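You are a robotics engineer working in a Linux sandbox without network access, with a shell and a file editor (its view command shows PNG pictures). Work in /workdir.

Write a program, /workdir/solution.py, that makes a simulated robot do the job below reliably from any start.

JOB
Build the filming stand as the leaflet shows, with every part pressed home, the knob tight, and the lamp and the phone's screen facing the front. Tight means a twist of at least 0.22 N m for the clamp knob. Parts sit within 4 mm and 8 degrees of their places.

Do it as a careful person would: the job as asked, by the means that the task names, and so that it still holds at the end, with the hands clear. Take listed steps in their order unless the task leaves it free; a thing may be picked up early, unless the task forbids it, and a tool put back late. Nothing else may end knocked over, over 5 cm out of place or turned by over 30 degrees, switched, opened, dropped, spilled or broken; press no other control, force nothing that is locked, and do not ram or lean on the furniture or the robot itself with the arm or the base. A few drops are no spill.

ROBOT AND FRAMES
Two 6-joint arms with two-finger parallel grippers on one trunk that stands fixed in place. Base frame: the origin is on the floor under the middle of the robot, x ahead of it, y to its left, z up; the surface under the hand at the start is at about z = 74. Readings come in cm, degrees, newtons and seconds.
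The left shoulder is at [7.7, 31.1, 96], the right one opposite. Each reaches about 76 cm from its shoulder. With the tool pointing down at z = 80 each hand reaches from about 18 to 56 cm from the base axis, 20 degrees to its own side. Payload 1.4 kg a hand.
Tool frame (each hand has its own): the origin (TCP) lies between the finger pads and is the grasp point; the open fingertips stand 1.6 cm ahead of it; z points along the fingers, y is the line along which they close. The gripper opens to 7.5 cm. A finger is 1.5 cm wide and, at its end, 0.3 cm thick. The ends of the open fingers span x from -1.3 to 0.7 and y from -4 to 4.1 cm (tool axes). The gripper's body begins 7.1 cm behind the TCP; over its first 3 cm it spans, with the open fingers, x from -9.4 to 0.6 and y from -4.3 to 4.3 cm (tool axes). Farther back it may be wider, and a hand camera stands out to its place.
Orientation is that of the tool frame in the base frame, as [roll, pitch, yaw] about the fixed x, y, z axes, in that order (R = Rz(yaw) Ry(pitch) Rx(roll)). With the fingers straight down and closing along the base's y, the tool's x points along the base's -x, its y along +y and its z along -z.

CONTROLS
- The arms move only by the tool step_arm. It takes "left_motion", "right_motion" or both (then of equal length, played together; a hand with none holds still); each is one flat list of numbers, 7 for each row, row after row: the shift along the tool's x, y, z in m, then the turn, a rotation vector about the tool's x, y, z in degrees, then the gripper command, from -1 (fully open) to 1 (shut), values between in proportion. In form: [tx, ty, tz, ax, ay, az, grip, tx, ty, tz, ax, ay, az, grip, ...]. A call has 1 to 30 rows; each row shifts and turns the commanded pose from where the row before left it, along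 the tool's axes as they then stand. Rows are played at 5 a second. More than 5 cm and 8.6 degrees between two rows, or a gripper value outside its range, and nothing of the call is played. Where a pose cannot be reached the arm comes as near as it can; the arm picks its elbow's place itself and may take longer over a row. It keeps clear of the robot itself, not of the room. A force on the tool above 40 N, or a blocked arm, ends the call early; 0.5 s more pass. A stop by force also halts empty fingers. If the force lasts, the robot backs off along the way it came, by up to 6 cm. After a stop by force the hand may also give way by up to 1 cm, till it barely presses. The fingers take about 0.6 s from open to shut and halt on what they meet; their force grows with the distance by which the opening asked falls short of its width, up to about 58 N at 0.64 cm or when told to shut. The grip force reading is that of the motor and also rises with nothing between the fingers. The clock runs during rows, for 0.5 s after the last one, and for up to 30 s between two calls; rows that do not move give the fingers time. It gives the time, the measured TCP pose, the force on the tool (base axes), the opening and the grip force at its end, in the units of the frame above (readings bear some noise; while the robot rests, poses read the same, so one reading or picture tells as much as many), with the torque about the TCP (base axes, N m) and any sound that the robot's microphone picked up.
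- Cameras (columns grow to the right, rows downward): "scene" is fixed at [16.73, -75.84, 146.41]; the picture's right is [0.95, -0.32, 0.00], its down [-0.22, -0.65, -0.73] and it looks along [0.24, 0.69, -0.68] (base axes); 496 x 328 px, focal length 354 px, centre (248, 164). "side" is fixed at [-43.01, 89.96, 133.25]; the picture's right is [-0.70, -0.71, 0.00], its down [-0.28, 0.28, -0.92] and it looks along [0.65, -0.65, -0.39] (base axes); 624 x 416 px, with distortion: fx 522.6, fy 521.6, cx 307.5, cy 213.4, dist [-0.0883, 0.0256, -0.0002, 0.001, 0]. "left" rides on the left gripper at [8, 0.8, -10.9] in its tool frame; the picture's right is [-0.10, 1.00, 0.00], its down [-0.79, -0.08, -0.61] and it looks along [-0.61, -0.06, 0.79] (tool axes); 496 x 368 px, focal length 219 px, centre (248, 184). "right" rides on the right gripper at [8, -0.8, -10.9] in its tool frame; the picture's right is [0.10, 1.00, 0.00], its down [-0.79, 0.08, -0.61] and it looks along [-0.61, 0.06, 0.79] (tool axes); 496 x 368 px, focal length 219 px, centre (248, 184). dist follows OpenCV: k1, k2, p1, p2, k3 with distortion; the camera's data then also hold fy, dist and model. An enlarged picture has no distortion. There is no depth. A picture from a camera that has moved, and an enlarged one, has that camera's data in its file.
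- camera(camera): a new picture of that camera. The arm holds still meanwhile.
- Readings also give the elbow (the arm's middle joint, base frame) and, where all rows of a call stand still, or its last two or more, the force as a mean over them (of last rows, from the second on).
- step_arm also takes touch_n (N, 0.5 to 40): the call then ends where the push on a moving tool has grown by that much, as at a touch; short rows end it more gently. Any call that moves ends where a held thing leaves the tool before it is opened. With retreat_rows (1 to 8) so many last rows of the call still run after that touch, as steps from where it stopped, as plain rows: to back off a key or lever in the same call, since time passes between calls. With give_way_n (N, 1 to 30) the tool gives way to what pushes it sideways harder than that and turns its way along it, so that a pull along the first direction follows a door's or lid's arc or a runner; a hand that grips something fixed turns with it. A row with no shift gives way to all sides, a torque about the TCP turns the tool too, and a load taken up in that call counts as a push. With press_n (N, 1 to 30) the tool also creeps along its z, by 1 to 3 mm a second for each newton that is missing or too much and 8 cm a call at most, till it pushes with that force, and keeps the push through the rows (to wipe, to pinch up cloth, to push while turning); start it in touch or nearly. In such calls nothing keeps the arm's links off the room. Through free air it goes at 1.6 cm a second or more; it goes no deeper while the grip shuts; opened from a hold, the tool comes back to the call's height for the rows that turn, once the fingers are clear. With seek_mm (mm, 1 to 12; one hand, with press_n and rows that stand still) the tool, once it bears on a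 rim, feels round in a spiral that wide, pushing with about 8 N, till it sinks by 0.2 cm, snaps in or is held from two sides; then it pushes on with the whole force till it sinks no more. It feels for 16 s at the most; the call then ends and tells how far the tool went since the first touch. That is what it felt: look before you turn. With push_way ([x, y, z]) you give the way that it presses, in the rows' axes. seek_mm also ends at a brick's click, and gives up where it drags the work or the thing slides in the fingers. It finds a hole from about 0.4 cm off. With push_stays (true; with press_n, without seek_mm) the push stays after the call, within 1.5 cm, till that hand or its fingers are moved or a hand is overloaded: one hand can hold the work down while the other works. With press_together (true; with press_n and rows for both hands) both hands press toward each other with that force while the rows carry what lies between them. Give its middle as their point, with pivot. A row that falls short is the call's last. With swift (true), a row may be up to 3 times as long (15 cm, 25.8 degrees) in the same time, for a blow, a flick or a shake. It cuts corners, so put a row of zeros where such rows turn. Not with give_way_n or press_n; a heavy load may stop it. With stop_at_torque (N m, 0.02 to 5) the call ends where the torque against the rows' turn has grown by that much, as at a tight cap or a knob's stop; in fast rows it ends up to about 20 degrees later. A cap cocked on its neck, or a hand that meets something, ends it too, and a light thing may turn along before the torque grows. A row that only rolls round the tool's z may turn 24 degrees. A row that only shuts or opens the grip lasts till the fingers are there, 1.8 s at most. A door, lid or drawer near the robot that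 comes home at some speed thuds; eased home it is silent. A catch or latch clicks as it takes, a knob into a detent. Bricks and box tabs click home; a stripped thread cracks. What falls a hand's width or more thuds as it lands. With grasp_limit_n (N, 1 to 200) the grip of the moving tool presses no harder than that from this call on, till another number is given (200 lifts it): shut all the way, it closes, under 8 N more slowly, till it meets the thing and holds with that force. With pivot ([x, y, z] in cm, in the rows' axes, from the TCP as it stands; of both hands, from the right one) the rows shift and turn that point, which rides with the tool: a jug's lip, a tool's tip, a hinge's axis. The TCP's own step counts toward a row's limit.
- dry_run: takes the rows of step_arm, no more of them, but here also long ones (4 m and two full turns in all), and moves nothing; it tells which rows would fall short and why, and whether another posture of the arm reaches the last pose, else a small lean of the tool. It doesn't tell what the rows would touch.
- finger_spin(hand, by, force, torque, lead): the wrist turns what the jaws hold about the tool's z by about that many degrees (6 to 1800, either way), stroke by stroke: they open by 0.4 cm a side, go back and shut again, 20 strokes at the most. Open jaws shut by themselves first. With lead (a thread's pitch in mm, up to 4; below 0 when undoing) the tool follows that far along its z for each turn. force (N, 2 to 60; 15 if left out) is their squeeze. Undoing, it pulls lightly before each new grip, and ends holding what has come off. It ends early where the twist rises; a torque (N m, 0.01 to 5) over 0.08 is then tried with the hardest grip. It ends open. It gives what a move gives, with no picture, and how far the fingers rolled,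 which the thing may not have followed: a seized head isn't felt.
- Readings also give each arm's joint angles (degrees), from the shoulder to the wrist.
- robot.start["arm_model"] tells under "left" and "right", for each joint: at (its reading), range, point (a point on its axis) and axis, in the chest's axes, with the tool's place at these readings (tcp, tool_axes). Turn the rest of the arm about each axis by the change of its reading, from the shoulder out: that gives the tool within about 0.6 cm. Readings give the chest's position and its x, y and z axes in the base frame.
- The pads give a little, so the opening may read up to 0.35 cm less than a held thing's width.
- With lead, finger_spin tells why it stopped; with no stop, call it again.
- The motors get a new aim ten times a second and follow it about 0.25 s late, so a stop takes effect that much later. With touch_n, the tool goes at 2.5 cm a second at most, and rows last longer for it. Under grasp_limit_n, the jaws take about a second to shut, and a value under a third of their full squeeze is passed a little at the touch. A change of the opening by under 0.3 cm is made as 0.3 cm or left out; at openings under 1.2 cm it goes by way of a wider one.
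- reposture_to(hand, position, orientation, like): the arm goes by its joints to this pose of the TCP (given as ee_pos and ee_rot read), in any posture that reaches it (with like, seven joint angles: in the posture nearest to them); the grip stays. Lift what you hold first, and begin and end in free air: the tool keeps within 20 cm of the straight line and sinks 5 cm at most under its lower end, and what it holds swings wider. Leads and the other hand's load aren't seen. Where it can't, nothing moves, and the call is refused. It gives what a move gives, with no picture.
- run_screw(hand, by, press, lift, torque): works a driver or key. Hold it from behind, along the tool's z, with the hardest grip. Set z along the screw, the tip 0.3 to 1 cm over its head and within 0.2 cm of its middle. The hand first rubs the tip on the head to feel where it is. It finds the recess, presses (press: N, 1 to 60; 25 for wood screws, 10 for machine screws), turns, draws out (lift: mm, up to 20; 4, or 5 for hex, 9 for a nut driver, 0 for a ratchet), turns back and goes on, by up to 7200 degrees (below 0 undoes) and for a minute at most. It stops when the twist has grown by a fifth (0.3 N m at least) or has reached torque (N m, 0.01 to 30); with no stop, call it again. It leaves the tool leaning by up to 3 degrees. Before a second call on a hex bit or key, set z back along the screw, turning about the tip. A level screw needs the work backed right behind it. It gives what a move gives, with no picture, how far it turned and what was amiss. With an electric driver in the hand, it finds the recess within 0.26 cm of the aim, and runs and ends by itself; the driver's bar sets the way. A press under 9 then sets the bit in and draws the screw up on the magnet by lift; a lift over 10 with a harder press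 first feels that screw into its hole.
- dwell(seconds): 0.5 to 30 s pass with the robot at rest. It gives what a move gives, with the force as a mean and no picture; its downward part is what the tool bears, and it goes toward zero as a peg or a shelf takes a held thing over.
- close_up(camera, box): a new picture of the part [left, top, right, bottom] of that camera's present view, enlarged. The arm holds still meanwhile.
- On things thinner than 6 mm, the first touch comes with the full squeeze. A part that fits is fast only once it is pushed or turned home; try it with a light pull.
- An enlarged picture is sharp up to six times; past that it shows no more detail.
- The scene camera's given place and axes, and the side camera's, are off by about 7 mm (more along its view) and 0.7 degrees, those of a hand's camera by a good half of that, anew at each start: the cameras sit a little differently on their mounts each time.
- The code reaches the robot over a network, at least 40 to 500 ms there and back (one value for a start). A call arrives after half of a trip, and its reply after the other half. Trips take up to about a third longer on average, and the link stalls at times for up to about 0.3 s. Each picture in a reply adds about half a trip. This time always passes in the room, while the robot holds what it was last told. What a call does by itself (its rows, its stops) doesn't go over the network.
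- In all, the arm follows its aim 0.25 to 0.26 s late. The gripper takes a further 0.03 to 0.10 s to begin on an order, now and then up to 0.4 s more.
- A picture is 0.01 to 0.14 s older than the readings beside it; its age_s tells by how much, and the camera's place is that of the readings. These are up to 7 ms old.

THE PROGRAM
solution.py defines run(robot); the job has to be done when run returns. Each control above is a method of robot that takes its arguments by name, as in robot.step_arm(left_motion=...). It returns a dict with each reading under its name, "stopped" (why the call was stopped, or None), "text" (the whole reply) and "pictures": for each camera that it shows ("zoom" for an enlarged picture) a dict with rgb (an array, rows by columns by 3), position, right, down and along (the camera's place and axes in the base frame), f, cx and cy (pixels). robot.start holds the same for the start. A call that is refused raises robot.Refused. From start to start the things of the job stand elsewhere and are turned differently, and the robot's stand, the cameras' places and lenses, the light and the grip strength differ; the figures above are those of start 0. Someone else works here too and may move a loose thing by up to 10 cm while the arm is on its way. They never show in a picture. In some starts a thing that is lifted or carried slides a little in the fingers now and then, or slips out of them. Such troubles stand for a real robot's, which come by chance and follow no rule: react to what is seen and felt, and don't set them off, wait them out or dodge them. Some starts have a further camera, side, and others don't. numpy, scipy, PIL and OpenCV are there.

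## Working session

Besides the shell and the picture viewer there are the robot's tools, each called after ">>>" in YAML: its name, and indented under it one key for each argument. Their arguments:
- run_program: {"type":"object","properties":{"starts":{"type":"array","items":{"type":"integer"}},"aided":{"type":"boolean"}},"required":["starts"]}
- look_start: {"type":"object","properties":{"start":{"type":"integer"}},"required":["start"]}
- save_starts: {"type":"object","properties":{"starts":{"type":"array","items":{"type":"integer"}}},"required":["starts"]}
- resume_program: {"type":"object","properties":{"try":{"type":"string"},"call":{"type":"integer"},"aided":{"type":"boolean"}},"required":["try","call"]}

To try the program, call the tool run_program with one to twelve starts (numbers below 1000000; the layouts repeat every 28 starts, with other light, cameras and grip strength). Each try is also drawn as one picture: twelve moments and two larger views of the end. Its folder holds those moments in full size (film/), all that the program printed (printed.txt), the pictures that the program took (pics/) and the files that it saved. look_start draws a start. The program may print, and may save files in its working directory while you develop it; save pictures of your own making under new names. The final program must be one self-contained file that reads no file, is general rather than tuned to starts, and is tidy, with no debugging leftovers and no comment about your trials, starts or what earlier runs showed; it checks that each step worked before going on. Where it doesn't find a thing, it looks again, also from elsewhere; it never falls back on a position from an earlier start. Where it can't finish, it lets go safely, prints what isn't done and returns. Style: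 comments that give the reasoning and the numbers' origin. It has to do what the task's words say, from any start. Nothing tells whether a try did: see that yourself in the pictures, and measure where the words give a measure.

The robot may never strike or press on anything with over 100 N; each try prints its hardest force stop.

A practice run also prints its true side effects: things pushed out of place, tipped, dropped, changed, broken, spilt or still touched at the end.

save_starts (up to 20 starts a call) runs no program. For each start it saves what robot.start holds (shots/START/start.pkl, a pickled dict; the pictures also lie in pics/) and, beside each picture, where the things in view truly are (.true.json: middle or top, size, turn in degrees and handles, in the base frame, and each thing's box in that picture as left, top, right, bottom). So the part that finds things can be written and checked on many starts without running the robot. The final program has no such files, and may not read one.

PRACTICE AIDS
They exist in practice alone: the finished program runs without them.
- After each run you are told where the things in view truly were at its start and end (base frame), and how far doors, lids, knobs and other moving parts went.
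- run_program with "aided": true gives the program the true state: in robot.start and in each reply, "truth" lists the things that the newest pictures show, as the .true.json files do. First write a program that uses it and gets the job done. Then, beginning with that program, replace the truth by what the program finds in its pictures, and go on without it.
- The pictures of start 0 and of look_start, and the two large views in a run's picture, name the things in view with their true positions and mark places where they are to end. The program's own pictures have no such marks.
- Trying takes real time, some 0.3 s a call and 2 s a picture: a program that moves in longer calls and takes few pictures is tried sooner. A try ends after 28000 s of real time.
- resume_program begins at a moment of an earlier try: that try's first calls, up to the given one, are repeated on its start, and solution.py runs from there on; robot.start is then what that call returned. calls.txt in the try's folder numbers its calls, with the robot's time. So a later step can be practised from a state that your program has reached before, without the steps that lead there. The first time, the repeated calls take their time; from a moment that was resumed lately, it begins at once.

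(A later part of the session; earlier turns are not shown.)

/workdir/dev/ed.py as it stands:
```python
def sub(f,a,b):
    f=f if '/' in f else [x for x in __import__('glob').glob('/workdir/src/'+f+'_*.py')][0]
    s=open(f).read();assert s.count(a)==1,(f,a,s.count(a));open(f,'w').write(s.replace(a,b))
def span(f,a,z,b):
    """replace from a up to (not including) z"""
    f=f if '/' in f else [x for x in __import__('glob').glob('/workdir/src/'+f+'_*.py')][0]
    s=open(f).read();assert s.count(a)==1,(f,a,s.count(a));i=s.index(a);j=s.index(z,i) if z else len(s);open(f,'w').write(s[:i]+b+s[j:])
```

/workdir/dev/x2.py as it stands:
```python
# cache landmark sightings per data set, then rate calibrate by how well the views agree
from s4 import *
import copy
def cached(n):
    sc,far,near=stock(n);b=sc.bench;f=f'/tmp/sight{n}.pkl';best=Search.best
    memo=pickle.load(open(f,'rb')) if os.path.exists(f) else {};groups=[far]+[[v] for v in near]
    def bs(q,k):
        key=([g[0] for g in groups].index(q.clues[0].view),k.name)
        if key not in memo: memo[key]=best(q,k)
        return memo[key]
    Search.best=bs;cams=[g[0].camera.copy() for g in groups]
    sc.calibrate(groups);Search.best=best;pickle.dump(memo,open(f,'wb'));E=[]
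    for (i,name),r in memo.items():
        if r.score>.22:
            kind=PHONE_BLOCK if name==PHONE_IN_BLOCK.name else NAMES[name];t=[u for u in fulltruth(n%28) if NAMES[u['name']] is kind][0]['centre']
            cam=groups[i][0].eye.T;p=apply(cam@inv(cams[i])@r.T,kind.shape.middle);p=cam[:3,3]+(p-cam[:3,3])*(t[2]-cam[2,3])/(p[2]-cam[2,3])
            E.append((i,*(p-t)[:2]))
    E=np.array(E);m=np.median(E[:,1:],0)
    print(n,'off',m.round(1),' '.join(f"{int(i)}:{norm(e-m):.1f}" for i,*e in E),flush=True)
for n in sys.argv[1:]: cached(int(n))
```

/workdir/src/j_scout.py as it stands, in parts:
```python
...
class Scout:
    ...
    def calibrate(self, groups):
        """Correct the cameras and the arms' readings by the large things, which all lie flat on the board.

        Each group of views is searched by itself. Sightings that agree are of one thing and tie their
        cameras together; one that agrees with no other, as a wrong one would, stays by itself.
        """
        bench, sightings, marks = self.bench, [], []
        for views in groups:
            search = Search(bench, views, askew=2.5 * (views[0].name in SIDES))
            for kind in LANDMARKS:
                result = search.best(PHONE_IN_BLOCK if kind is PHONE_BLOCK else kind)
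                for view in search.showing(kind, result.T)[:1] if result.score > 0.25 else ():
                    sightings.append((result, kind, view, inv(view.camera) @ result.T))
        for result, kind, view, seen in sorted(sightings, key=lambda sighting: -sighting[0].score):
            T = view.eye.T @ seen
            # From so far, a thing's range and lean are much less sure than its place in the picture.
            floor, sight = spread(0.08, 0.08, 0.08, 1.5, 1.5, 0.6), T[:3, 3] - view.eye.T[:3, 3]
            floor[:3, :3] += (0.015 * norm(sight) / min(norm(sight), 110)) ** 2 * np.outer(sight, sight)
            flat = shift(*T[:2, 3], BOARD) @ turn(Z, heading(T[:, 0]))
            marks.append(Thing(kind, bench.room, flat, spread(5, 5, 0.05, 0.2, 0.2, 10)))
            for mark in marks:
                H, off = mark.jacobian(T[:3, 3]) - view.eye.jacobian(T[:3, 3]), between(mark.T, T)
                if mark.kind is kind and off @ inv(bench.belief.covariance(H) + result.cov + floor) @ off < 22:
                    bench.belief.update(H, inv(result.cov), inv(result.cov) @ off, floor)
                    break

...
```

```bash
cd /workdir && sed -i 's/else NAMES\[name\];/else next(k for k in j_scout.LANDMARKS if k.name==name);/' dev/x2.py && (./py dev/x2.py 41 42 43 45 47 49 50 52 54 > /tmp/o1 2>&1 & ./py dev/x2.py 56 59 62 68 100 101 102 103 104 > /tmp/o2 2>&1; wait; cat /tmp/o1 /tmp/o2)
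```

```text
41 off [-1.3  0.2] 0:0.1 0:0.2 0:0.0 0:0.2 0:0.1 0:0.0 1:0.1 3:0.0 4:0.1 5:0.3 5:0.2 6:0.2 6:0.0 7:0.1 8:0.1
42 off [-0.2 -0.2] 0:0.2 0:0.1 0:0.0 0:0.4 0:0.3 0:0.2 1:0.4 3:0.1 3:0.3 5:0.4 5:0.0 6:0.1 7:0.1 8:0.2
43 off [ 0.6 -0.7] 0:0.2 0:0.2 0:0.0 0:0.1 0:0.1 0:0.1 1:0.1 1:0.2 2:0.3 2:0.3 3:0.0 4:0.3 4:0.2 5:3.5 6:2.0
45 off [-0.7  0.4] 0:0.1 0:0.2 0:0.1 0:0.1 0:0.1 1:0.1 1:0.2 1:0.1 2:0.1 3:0.1 4:0.0 5:0.2 6:0.1 7:0.1
47 off [-1.   0.3] 0:0.1 0:0.1 1:0.7 3:0.3 3:0.2 5:0.1 6:0.3 7:0.1
49 off [-0.  -0.1] 0:0.2 0:0.1 0:0.0 0:0.1 0:0.1 0:0.1 1:0.1 2:0.1 3:0.0 4:0.1 5:0.2
50 off [-0.8 -0.3] 0:0.1 0:0.1 0:0.1 0:0.0 0:0.1 0:0.1 1:0.1 1:0.1 2:1.2 4:0.1 5:0.1 6:0.1 7:0.1
52 off [-0.2 -0.3] 0:0.3 0:0.1 0:0.1 0:0.1 0:0.1 0:0.2 1:0.1 1:0.2 3:0.1 4:0.1 5:0.2 6:0.5 7:0.3 8:0.5
54 off [-0.9 -0. ] 0:0.0 0:0.1 0:0.1 0:0.0 0:0.0 0:0.1 3:0.0 4:0.1 4:0.0 5:0.1 5:0.2 6:0.1 7:0.1 8:0.0
56 off [-0.   0.1] 0:0.1 0:0.1 0:0.1 0:0.1 0:0.1 0:0.1 1:0.2 2:0.1 3:0.1 3:0.2 4:0.1 4:0.0 5:0.0 6:0.1 6:0.1 7:0.0 8:0.1
59 off [ 0.9 -0.4] 0:0.5 0:0.5 0:0.1 0:0.2 0:0.2 0:0.4 1:0.3 2:0.0 3:0.5 4:0.6
62 off [ 0.5 -0.4] 0:0.5 0:0.2 0:0.0 0:0.6 0:0.4 0:0.3 1:0.8 2:0.3 3:0.2 3:0.5 4:0.5
68 off [-0.1  0.2] 0:0.2 0:0.1 0:0.0 0:0.1 0:0.1 1:0.0 2:0.1 3:0.1 4:0.1 5:0.2 5:0.3 5:0.1
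100 off [0.6 0. ] 0:0.2 0:0.0 0:0.0 0:0.1 0:0.0 0:0.0 1:0.1 3:0.1 3:0.2 5:1.1 5:0.1 6:0.2 6:0.2 6:0.0 7:1.0
101 off [0.  0.2] 0:0.6 0:0.3 0:0.1 0:0.2 0:0.0 0:0.1 1:0.2 2:0.1 2:0.1 3:0.1 4:0.2 4:0.1 5:0.7 6:0.1 7:0.5
102 off [-0.3  0.2] 0:0.3 0:0.1 0:0.1 0:0.4 0:0.2 1:0.2 2:0.3 3:0.1 4:0.1 4:0.2 5:0.0 5:0.0 6:0.1 7:0.2 8:0.3
103 off [-0.7 -0.1] 0:0.1 0:0.0 0:0.2 0:0.1 0:0.1 0:0.2 1:0.4 2:1.0 3:0.1 3:0.2 3:0.1 5:0.0 6:0.1 7:0.2
104 off [1.1 0.1] 0:0.2 0:0.2 0:0.0 0:0.2 0:0.3 0:0.1 1:0.2 1:0.3 2:0.1 2:0.1 3:0.0 6:0.1 6:0.1 7:0.3 8:0.2
```

```bash
cd /workdir && ./s4; cat dev/aid.py; cat solution.py
```

```text
41 33s off [-1.1  0.1] [14/15 d0.4] doubt 9
42 31s off [ 0.1 -0.2] [12/15 d0.5] doubt 10
43 29s off [ 0.8 -0.1] [9/16 d2.6] doubt 7
45 32s off [-0.3  0.4] [11/16 d0.3] doubt 10
47 34s off [-0.1  0.4] [6/9 d1.0] clamp k 36c 0.6cm tilt 10/0 BAD; shutter 28c 0.8cm tilt 20/0 BAD; NO medium arm NO sleeve NO sleeve doubt 10
49 28s off [ 0.3 -0. ] [10/12 d0.4] shutter 33c 0.6cm tilt 13/0 BAD; doubt 9
50 30s off [-1.  -0.5] [10/15 d1.1] sleeve 30c 1.5cm tilt 1/0 BAD; column 20c 10.9cm tilt 93/90 BAD; doubt 11
52 33s off [-0.3 -0.3] [12/15 d0.5] NO windscreen doubt 5
54 37s off [-0.7 -0. ] [13/15 d0.5] doubt 7
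56 35s off [-0.1  0.2] [13/17 d0.3] doubt 7
59 26s off [ 0.6 -0.1] [8/10 d0.5] sleeve 36c 1.0cm tilt 12/0 BAD; cradle 27 27.1cm tilt 90/90 BAD; lamp 21 0.7cm tilt 77/99 BAD; column 14c 47.3cm tilt 93/93 BAD; doubt 13
62 24s off [0.2 0. ] [9/12 d0.7] sleeve 27c 1.3cm tilt 1/0 BAD; doubt 10
68 47s off [-0.   0.1] [11/18 d2.6] lamp 35c 1.7cm tilt 0/0 BAD; column 19c 68.9cm tilt 93/93 BAD; shutter 19c 3.6cm tilt 2/0 BAD; NO windscreen NO microphone doubt 11
100 33s off [ 0.9 -0.3] [11/18 d1.8] cradle 18c 27.4cm tilt 92/0 BAD; doubt 10
101 35s off [0.3 0.4] [12/16 d0.6] doubt 8
102 33s off [-0.1  0. ] [12/16 d0.5] sleeve 29c 0.6cm tilt 16/0 BAD; doubt 11
103 34s off [-0.4 -0.1] [10/15 d1.0] doubt 11
104 47s off [1.1 0. ] [14/16 d0.4] doubt 6
"""logging hooks"""
from harness import *
import k_job,builtins
from k_job import Job,Scout,wrist_lever
sl=lambda T:round(math.degrees(math.acos(np.clip(-T[2,2],-1,1))))
def wrap(cls,name,before=None,after=None):
    f=getattr(cls,name)
    def g(self,*a,**k):
        if before: before(self,*a,**k)
        r=f(self,*a,**k)
        if after: after(self,r,*a,**k)
        return r
    setattr(cls,name,g)
def hooks(robot):
    now=lambda j=0:f"[{robot.n} t={robot.last['t']:.0f} cpu={time.process_time():.0f}]"
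    wrap(Job,'grasp',lambda j,th,p:log(now(j),'GRASP',th.name,p.arm.side,f'cost {p.cost:.1f} slant {sl(th.T@p.grasp)}','skew'*p.skewed,'at',th.middle.round(1),'grip',p.grasp[:3,3]),
         lambda j,r,th,p:log('  width',p.arm.width,'want',p.width,'off',between(th.T@p.grasp,p.arm.T)*DEG))
    wrap(Job,'take',None,lambda j,r,th,p:log('  in hand',between(inv(p.grasp),th.local)*DEG))
    st=lambda tag:(lambda j,r,p:log(' ',now(j),tag,'off',between(p.T,p.arm.load.T)*DEG,'h %.2f'%j.height(p)))
    wrap(k_job.Planner,'direct',None,lambda p,r,arm,g:log('  direct %.1f'%r.cost))
    wrap(Job,'sink',None,st('sink'))
    def hov(j,r,p,*a,**k): j._h=between(p.T,p.arm.load.T)*DEG
    wrap(Job,'hover',None,hov)
    def tapped(j,r,p,aside,*a):
        d=between(p.T,p.arm.load.T)*DEG;log(f'  tap[{j.robot.n}] aim',np.array(aside),'hover',j._h[:2],'land',d[:2],'h %.2f'%(j.height(p)-p.goal.depth),'rot',d[3:].round(1))
    wrap(Job,'tap',None,tapped)
    wrap(Job,'enter',lambda j,p:log(now(j),'FIT',p.arm.side,f'cost {p.cost:.1f} slant {sl(j.tool_at(p,0))} short {p.short:.1f}'))
    wrap(Job,'look_at_seat',None,lambda j,r,arm,th,g:log(' ',now(j),'left high %.2f'%r,truth_of(j.robot,th) or ''))
    wrap(Job,'drag',None,lambda j,r,base,p,path:log(' ',now(j),'dragged off',between(path[-1],base.T)*DEG))
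    wrap(Job,'set_down',lambda j,p:log(now(j),'PUT',p.T[:3,3]))
    wrap(Job,'push',None,lambda j,r,arm,**k:log(' ',now(j),'push snap',arm.snapped,'lever %.1f'%wrist_lever(arm.T)))
    wrap(Job,'fit_part',lambda j,k,g,a:(save(j,j.robot,k.name),log(now(j),'STEP',k.name,'afresh'*a)),None)
    wrap(Job,'move_base',lambda j:(save(j,j.robot,'base'),log(now(j),'STEP base')),None)
    wrap(Job,'look_over',lambda j:(save(j,j.robot,'over'),log(now(j),'STEP over')),lambda j,r:log(now(j),'WRONG',r,{t.name[:5]:round(t.local[2,3]-g.local[2,3],2) for t,g in j.done.values()}))
    wrap(Search,'adopt',None,lambda s,r,k,res,*a:log('  adopt',k.name,f'{res.score:.2f}','clear'*int(res.clear),r.middle.round(1),'tilt %d'%sl(r.T@turn(X,180)),len(s.clues),'views'))
    wrap(Search,'collect',None,lambda s,r,*a:log(' ',now(),'collected; missing',[k.name for k in r]))
    wrap(Scout,'look_for',None,lambda s,r,th,*a:r.score>.12 or log('  notfound',th.name,f'{r.score:.2f}'))
    wrap(Scout,'take_stock',lambda s,a,b:save((s,a,b),robot,'stock'))
    wrap(Scout,'seek',lambda s,th:log(now(),'SEEK',th.name))
    def pr(*a):
        builtins.print(*a);log(now(),'SAYS',*a)
        if sys.exc_info()[0] and sys.exc_info()[0] is not Trouble: log(traceback.format_exc())
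    k_job.print=sys.modules['j_scout'].print=pr
def stop(*a): raise SystemExit
def main(robot,survey_only=False):
    try:
        r=resumed(robot)
        if r:
            hooks(r[0]);j=r[1];k_job.Job=lambda robot:j
            j.scout.survey=lambda:None
            if j.built: j.move_base=lambda:None
            k_job.run(r[0])
        else:
            robot=Proxy(robot)
            if survey_only: Scout.take_stock=stop
            hooks(robot);patch();k_job.run(robot)
    except SystemExit: pass
    except Exception: log(traceback.format_exc())
import sys; sys.path[:0]=['/workdir/dev','/workdir/src']
import aid
def run(robot): aid.main(robot)
```

```bash
cd /workdir && ./py - <<'E'
from ed import *
sub('j',"if result.score > 0.25 else ():","if result.score > 0.19 else ():")
E
sed -i 's/r.score>.22/r.score>.19/; s/ for i,\*e in E),flush/ for i,*e in E if norm(e-m)>.45),len(E),flush/' dev/x2.py; ./py dev/x2.py 41 42 43 45 47 49 50 52 54 56 59 62 68 100 101 102 103 104
```

```text
41 off [-1.2  0.1]  18
42 off [-0.2 -0.1]  16
43 off [ 0.7 -0.2]  16
45 off [-0.7  0.4]  16
47 off [-0.8  0.1] 2:0.7 10
49 off [ 0.1 -0. ]  14
50 off [-1.1 -0.6] 7:0.5 17
52 off [-0.6 -0.3]  15
54 off [-0.9 -0. ]  14
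56 off [-0.1  0. ]  18
59 off [ 0.6 -0.3] 4:0.5 10
62 off [ 0.4 -0.4] 0:0.5 0:0.5 1:0.7 3:0.5 4:0.5 13
68 off [-0.6  0. ]  18
100 off [0.8 0.1] 5:1.1 18
101 off [0.1 0.6] 0:0.6 5:0.6 7:0.6 8:0.6 18
102 off [-0.3  0.1]  17
103 off [-0.3 -0.1]  16
104 off [1.1 0.1]  18
```

>>> run_program:
  starts: [68,75,76,77]
  aided: true

```text
start 68: the program ran to its end; ended at 1855 s after 911 calls; force stops 0; side effects: rig phone is still touched; picture: runs/044_start68/film.png
truly, at the start (base frame, cm): stand base middle [52.1, 2.2, 76.3], turned -87.0 degrees; spacer sleeve middle [32.8, 18.2, 75.5], turned -154.0 degrees; short stand arm middle [55.4, 25.4, 75.6], turned 114.0 degrees; spacer sleeve middle [42.2, 43.1, 75.5], turned 119.0 degrees; long stand arm middle [46.9, 31.4, 75.6], turned -87.0 degrees; spacer sleeve middle [25.8, 24.6, 75.5], turned -62.0 degrees; medium stand arm middle [27.2, -2.9, 75.6], turned 23.0 degrees; phone middle [48.4, -12.1, 78.6], turned -177.0 degrees; shutter remote middle [32.4, -35.9, 75.4], turned 6.0 degrees; square column middle [31.4, -23.1, 75.9], turned 8.0 degrees; clamp knob middle [31.4, -13.9, 75.6], turned 3.0 degrees; microphone middle [34.9, -42.1, 75.1], turned 101.0 degrees; foam windscreen middle [27.5, -31.5, 76.1], turned 10.0 degrees; video lamp middle [48.3, -32.1, 78.7], turned -87.0 degrees; phone cradle middle [48.5, -15.9, 77.1], turned 3.0 degrees; phone block middle [48.5, -14.1, 75.7], turned -87.0 degrees
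truly, at the end (base frame, cm): stand base middle [38.4, 12.7, 76.3], turned -90.0 degrees; spacer sleeve middle [40.9, 12.7, 79.3], turned -91.0 degrees; short stand arm middle [40.9, 16.1, 81.2], turned -91.0 degrees; spacer sleeve middle [40.9, 12.7, 86.9], turned 88.0 degrees; long stand arm middle [40.8, 7.1, 85.0], turned -91.0 degrees; spacer sleeve middle [40.9, 12.6, 83.1], turned 89.0 degrees; medium stand arm middle [37.2, 12.8, 88.8], turned -92.0 degrees; phone middle [32.4, 13.2, 97.1], turned -89.0 degrees; shutter remote middle [35.0, 5.8, 76.7], turned 90.0 degrees; square column middle [40.9, 12.6, 83.6], turned 89.0 degrees; clamp knob middle [40.9, 12.6, 90.8], turned 0.0 degrees; microphone middle [41.0, 20.1, 83.9], turned 91.0 degrees; foam windscreen middle [27.5, -31.6, 76.1], turned -65.0 degrees; video lamp middle [40.6, 1.1, 88.0], turned -91.0 degrees; phone cradle middle [32.9, 13.0, 90.3], turned 90.0 degrees; work board middle [41.6, 3.7, 74.3], turned -87.0 degrees
Trying again: out of the right arm's reach.
Trying again: out of the right arm's reach.
Trying again: out of the right arm's reach.
Trying again: out of the right arm's reach.
Trying again: out of the right arm's reach.
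Trying again: out of the right arm's reach.
Giving up: six tries have failed. Not done: phone, windscreen
Trying again: high <= 0.
Trying again: high <= 0.
Trying again: high <= 0.
Trying again: high <= 0.
Trying again: high <= 0.
Trying again: high <= 0.
The hands are not clear: six tries have failed.

start 75: the program ran to its end; ended at 1169 s after 842 calls; force stops 0; side effects: rig column is still touched; picture: runs/044_start75/film.png
truly, at the start (base frame, cm): stand base middle [28.6, -8.3, 76.3], turned -177.0 degrees; spacer sleeve middle [38.7, 7.7, 75.5], turned 104.0 degrees; short stand arm middle [25.3, 5.7, 75.6], turned 64.0 degrees; spacer sleeve middle [24.1, 14.5, 75.5], turned -88.0 degrees; long stand arm middle [43.4, 30.3, 75.6], turned -164.0 degrees; spacer sleeve middle [28.2, 27.9, 75.5], turned 39.0 degrees; medium stand arm middle [32.9, 18.6, 75.6], turned 168.0 degrees; phone middle [41.3, -21.5, 78.6], turned -180.0 degrees; shutter remote middle [21.4, -37.0, 75.4], turned -62.0 degrees; square column middle [36.1, -30.6, 75.9], turned 174.0 degrees; clamp knob middle [24.8, -20.9, 75.6], turned -156.0 degrees; microphone middle [46.7, -13.9, 75.7], turned 47.0 degrees; foam windscreen middle [21.3, -29.6, 76.1], turned 69.0 degrees; video lamp middle [43.0, -52.0, 75.1], turned -157.0 degrees; phone cradle middle [52.7, -32.6, 75.5], turned -87.0 degrees; work board middle [35.3, -5.5, 74.3], turned -90.0 degrees
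truly, at the end (base frame, cm): stand base middle [35.5, 13.6, 76.3], turned -86.0 degrees; spacer sleeve middle [46.1, 40.7, 74.9], turned 179.0 degrees; short stand arm middle [34.3, 42.3, 75.0], turned -167.0 degrees; spacer sleeve middle [24.1, 14.6, 75.5], turned -88.0 degrees; long stand arm middle [43.4, 30.4, 75.6], turned -164.0 degrees; spacer sleeve middle [28.2, 27.9, 75.5], turned 39.0 degrees; medium stand arm middle [50.8, 16.6, 75.6], turned 179.0 degrees; phone middle [41.4, -21.4, 78.6], turned -180.0 degrees; shutter remote middle [32.6, 6.6, 76.7], turned -86.0 degrees; square column middle [38.4, 14.2, 85.8], turned -85.0 degrees; clamp knob middle [24.9, -20.9, 75.6], turned -156.0 degrees; microphone middle [46.8, -13.9, 75.7], turned 47.0 degrees; foam windscreen middle [21.3, -29.5, 76.1], turned 142.0 degrees; video lamp middle [43.0, -52.0, 75.1], turned -157.0 degrees; phone cradle middle [52.8, -32.5, 75.5], turned -87.0 degrees; work board middle [35.3, -5.5, 74.3], turned -90.0 degrees
Trying again: the fingers did not close on the column as planned.
Trying again: the fingers did not close on the column as planned.
Trying again: the column does not go in.
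Trying again: the column does not go in.
Trying again: no room to put the column down.
Trying again: the column does not go in.
Giving up: six tries have failed. Not done: column, sleeve, short arm, sleeve, long arm, sleeve, medium arm, clamp knob, cradle, lamp, microphone, phone, windscreen
Trying again: no room to put the column down.
Trying again: no room to put the column down.
Trying again: no room to put the column down.
Trying again: no room to put the column down.
Trying again: no room to put the column down.
Trying again: no room to put the column down.
The hands are not clear: six tries have failed.

start 76: the program ran to its end; ended at 2294 s after 1448 calls; force stops 0; side effects: none; picture: runs/044_start76/film.png
truly, at the start (base frame, cm): stand base middle [47.7, -13.2, 76.3], turned -87.0 degrees; spacer sleeve middle [60.6, 2.1, 75.5], turned -177.0 degrees; short stand arm middle [53.9, 8.3, 75.6], turned 116.0 degrees; spacer sleeve middle [31.3, -12.3, 75.5], turned -91.0 degrees; long stand arm middle [56.9, 19.8, 75.6], turned -6.0 degrees; spacer sleeve middle [32.2, 14.9, 75.5], turned 87.0 degrees; medium stand arm middle [34.2, 25.9, 75.6], turned -159.0 degrees; phone middle [53.3, -32.0, 78.6], turned -179.0 degrees; shutter remote middle [42.4, -57.2, 75.4], turned 65.0 degrees; square column middle [39.1, -38.9, 75.9], turned -27.0 degrees; clamp knob middle [36.3, -33.3, 75.6], turned 1.0 degrees; microphone middle [41.7, -33.4, 75.7], turned -106.0 degrees; foam windscreen middle [64.1, -21.8, 76.1], turned -51.0 degrees; video lamp middle [44.2, -61.8, 75.1], turned -27.0 degrees; phone cradle middle [64.2, -39.3, 75.5], turned -4.0 degrees; work board middle [46.9, -16.1, 74.3], turned -89.0 degrees
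truly, at the end (base frame, cm): stand base middle [35.2, 12.9, 76.3], turned -88.0 degrees; spacer sleeve middle [37.7, 13.0, 86.9], turned 91.0 degrees; short stand arm middle [37.7, 16.5, 81.2], turned -89.0 degrees; spacer sleeve middle [37.7, 13.0, 83.1], turned -179.0 degrees; long stand arm middle [37.8, 7.5, 85.0], turned -88.0 degrees; spacer sleeve middle [37.7, 13.0, 79.3], turned 1.0 degrees; medium stand arm middle [34.0, 13.0, 88.8], turned -89.0 degrees; phone middle [29.7, 13.0, 93.9], turned -90.0 degrees; shutter remote middle [32.0, 5.9, 76.7], turned 92.0 degrees; square column middle [37.7, 13.0, 83.6], turned -178.0 degrees; clamp knob middle [37.7, 13.0, 90.8], turned -111.0 degrees; microphone middle [37.6, 20.5, 83.9], turned -89.0 degrees; foam windscreen middle [37.6, 20.5, 86.1], turned -99.0 degrees; video lamp middle [38.0, 1.5, 88.0], turned -89.0 degrees; phone cradle middle [29.7, 12.9, 90.3], turned 90.0 degrees
Trying again: the short arm slipped out of the hand.
Trying again: the clamp knob does not go in.
Trying again: the clamp knob does not go in.
Trying again: the clamp knob is not where it was.
The stand is built and checked.

start 77: the program ran to its end; ended at 843 s after 333 calls; force stops 0; side effects: none; picture: runs/044_start77/film.png
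truly, at the start (base frame, cm): stand base middle [52.8, 3.8, 76.3], turned 74.0 degrees; spacer sleeve middle [45.0, 24.1, 75.5], turned -36.0 degrees; short stand arm middle [66.3, 9.3, 75.6], turned 88.0 degrees; spacer sleeve middle [38.8, 5.4, 75.5], turned 88.0 degrees; long stand arm middle [52.4, 39.1, 75.6], turned 76.0 degrees; spacer sleeve middle [61.9, 37.4, 75.5], turned 134.0 degrees; medium stand arm middle [33.5, 26.6, 75.6], turned 163.0 degrees; phone middle [57.5, -12.2, 78.6], turned -178.0 degrees; shutter remote middle [35.5, -22.5, 75.4], turned -142.0 degrees; square column middle [68.4, 0.6, 75.8], turned 19.0 degrees; clamp knob middle [40.6, -13.8, 75.6], turned 2.0 degrees; microphone middle [65.6, -37.5, 75.6], turned -161.0 degrees; foam windscreen middle [43.4, -43.5, 75.5], turned -82.0 degrees; video lamp middle [58.2, -40.2, 75.4], turned 115.0 degrees; phone cradle middle [56.5, -21.1, 75.5], turned 176.0 degrees; phone block middle [57.6, -14.2, 75.7], turned -88.0 degrees
truly, at the end (base frame, cm): stand base middle [38.9, 15.3, 76.3], turned -88.0 degrees; spacer sleeve middle [51.2, 23.0, 75.5], turned -100.0 degrees; short stand arm middle [66.1, 9.4, 75.6], turned 88.0 degrees; spacer sleeve middle [37.2, -30.9, 75.5], turned -67.0 degrees; long stand arm middle [52.3, 39.1, 75.6], turned 76.0 degrees; spacer sleeve middle [61.7, 37.5, 75.5], turned 134.0 degrees; medium stand arm middle [38.7, 33.9, 75.6], turned 117.0 degrees; phone middle [57.3, -12.1, 78.6], turned -178.0 degrees; shutter remote middle [35.7, 8.4, 76.7], turned -88.0 degrees; square column middle [68.2, 0.7, 75.8], turned 20.0 degrees; clamp knob middle [40.4, -13.7, 75.6], turned 2.0 degrees; microphone middle [65.4, -37.4, 75.6], turned -160.0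 degrees; foam windscreen middle [43.4, -43.5, 75.5], turned -82.0 degrees; video lamp middle [58.0, -40.2, 75.4], turned 116.0 degrees; phone cradle middle [56.2, -21.0, 75.5], turned 176.0 degrees
Trying again: the sleeve is not where it was.
Trying again: the column is not where it was.
Trying again: the column is not where it was.
Trying again: no way to take the column.
Trying again: the column is not where it was.
Trying again: the column is not where it was.
Trying again: the column is not where it was.
Giving up: six tries have failed. Not done: column, sleeve, short arm, sleeve, long arm, sleeve, medium arm, clamp knob, cradle, lamp, microphone, phone, windscreen
```

```bash
cd /workdir && cat l2; ./l3 044_; ./l2 68 "STEP phone" | head -40
```

```text
#!/bin/bash
# l2 start [from-pattern] : condensed log
cd /workdir; d=$(ls -d runs/* | grep "start$1\$" | tail -1); echo $d; awk "/${2:-.}/{f=1} f" $d/log.txt | grep -v "${3:-^  o[0-9]\|settle\|cands\|CHECK\|^    \|aid.py}" | sed 's/  */ /g; s/\[ /[/g; s/ \]/]/g; s/\([[ -]\)0\./\1./g' | cut -c1-${4:-200}
044_start68: |base@79 L PUT L |remote@115 R t2 |column@152 R L t1 |sleeve@203 L t1 |shor@236 L t1 |sleeve@277 L t1 |long@311 L t1 |sleeve@359 L t1 |medi@394 R t1 |knob@434 L t2 h0.86 |cradle@612 R t5 nosnap L nosnap |lamp@725 R t1 |microp@782 R L t2 |phone@869 R <<900 out of the right arm's reach.>> |phone@901 <<901 out of the right arm's reach.>> |afresh@902 <<902 out of the right arm's reach.>> |phone@903 <<903 out of the right arm's reach.>> |afresh@904 <<904 out of the right arm's reach.>> |phone@905 <<905 out of the right arm's reach.>> <<905 Giving up: six tries have failed. Not done: phone, windscreen>> <<906 high <= 0.>> TRACEBACK <<907 high <= 0.>> TRACEBACK <<908 high <= 0.>> TRACEBACK <<909 high <= 0.>>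 TRACEBACK <<910 high <= 0.>> TRACEBACK <<911 high <= 0.>> TRACEBACK <<911 The hands are not clear: six tries have failed.>> t=1855
044_start75: |base@53 L PUT L PUT L PUT R L |remote@168 R t2 |column@219 R L <<255 the fingers did not close on the column as planned.>> |column@258 L <<279 the fingers did not close on the column as planned.>> |afresh@282 PUT R L t24 <<494 the column does not go in.>> |column@496 t24 <<664 the column does not go in.>> |afresh@666 <<666 no room to put the column down.>> |column@667 t24 <<836 the column does not go in.>> <<836 Giving up: six tries have failed. Not done: column, sleeve, short arm, sleeve, long arm, sleeve, medium arm, clamp knob, cradle, lamp, microphone, phone, windscreen>> <<837 no room to put the column down.>> <<838 no room to put the column down.>> <<839 no room to put the column down.>> <<840 no room to put the column down.>> <<841 no room to put the column down.>> <<842 no room to put the column down.>> <<842 The hands are not clear: six tries have failed.>> t=1168
044_start76: |base@44 L PUT L PUT R L |remote@120 R t1 |column@153 R L t1 |sleeve@211 L t1 |shor@254 L PUT <<267 the short arm slipped out of the hand.>> |shor@268 L t1 |sleeve@305 L t1 |long@341 L t2 |sleeve@377 L t1 |medi@410 L t1 |knob@434 R t24 <<632 the clamp knob does not go in.>> |knob@634 t24 <<809 the clamp knob does not go in.>> |afresh@811 PUT L <<831 the clamp knob is not where it was.>> |knob@834 L t1 h0.81 |cradle@990 R L t1 L |lamp@1077 R L t1 h0.32 |microp@1151 R L t1 |phone@1217 R t16 |windsc@1354 R PUT L t1 |over@1434 WRONG []  <<1446 The stand is built and checked.>> t=2286
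044_start77: |base@70 L PUT L <<94 the sleeve is not where it was.>> |base@97 R PUT L PUT L L L L |remote@223 R t1 |column@255 R <<267 the column is not where it was.>> |column@270 R <<282 the column is not where it was.>> |afresh@285 <<292 no way to take the column.>> |column@293 R <<298 the column is not where it was.>> |afresh@301 R <<313 the column is not where it was.>> |column@316 R <<328 the column is not where it was.>> <<328 Giving up: six tries have failed. Not done: column, sleeve, short arm, sleeve, long arm, sleeve, medium arm, clamp knob, cradle, lamp, microphone, phone, windscreen>> t=829
runs/044_start68
[869 t=1754 cpu=146] STEP phone 
 notfound phone .04
 adopt phone .14 [47.6 -11.8 79.] tilt 2 2 views
 adopt phone .20 clear [47.7 -11.9 78.8] tilt 1 3 views
[879 t=1792 cpu=148] GRASP phone right cost 2.2 slant 25 at [47.7 -11.9 78.8] grip [.3 . 6.03]
 width .83 want .9 off [-.17 .01 -.2 -1.04 -.1 .38]
 in hand [-.33 .02 -.17 -.56 .27 -.01]
 direct 1.2
 direct 1.6
[900 t=1838 cpu=148] SAYS Trying again: out of the right arm's reach.
[901 t=1840 cpu=148] STEP phone 
 direct 1.6
[901 t=1840 cpu=148] SAYS Trying again: out of the right arm's reach.
[902 t=1842 cpu=148] STEP phone afresh
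 direct 1.6
[902 t=1842 cpu=148] SAYS Trying again: out of the right arm's reach.
[903 t=1843 cpu=148] STEP phone 
 direct 1.6
[903 t=1843 cpu=148] SAYS Trying again: out of the right arm's reach.
[904 t=1845 cpu=149] STEP phone afresh
 direct 1.6
[904 t=1845 cpu=149] SAYS Trying again: out of the right arm's reach.
[905 t=1846 cpu=149] STEP phone 
 direct 1.6
[905 t=1846 cpu=149] SAYS Trying again: out of the right arm's reach.
[905 t=1846 cpu=149] SAYS Giving up: six tries have failed. Not done: phone, windscreen
[906 t=1848 cpu=149] SAYS Trying again: high <= .
Traceback (most recent call last):
 File "/workdir/src/k_job.py", line 438, in attempt
 File "/workdir/src/k_job.py", line 506, in <lambda>
 File "/workdir/src/k_job.py", line 492, in stand_clear
 File "/workdir/src/k_job.py", line 191, in put_aside
 File "/workdir/src/h_plan.py", line 307, in putting
 File "/workdir/src/h_plan.py", line 294, in spots
 File "numpy/random/_generator.pyx", line 677, in numpy.random._generator.Generator.integers
 File "numpy/random/_bounded_integers.pyx", line 1334, in numpy.random._bounded_integers._rand_int64
ValueError: high <= 0

[907 t=1849 cpu=149] SAYS Trying again: high <= .
```

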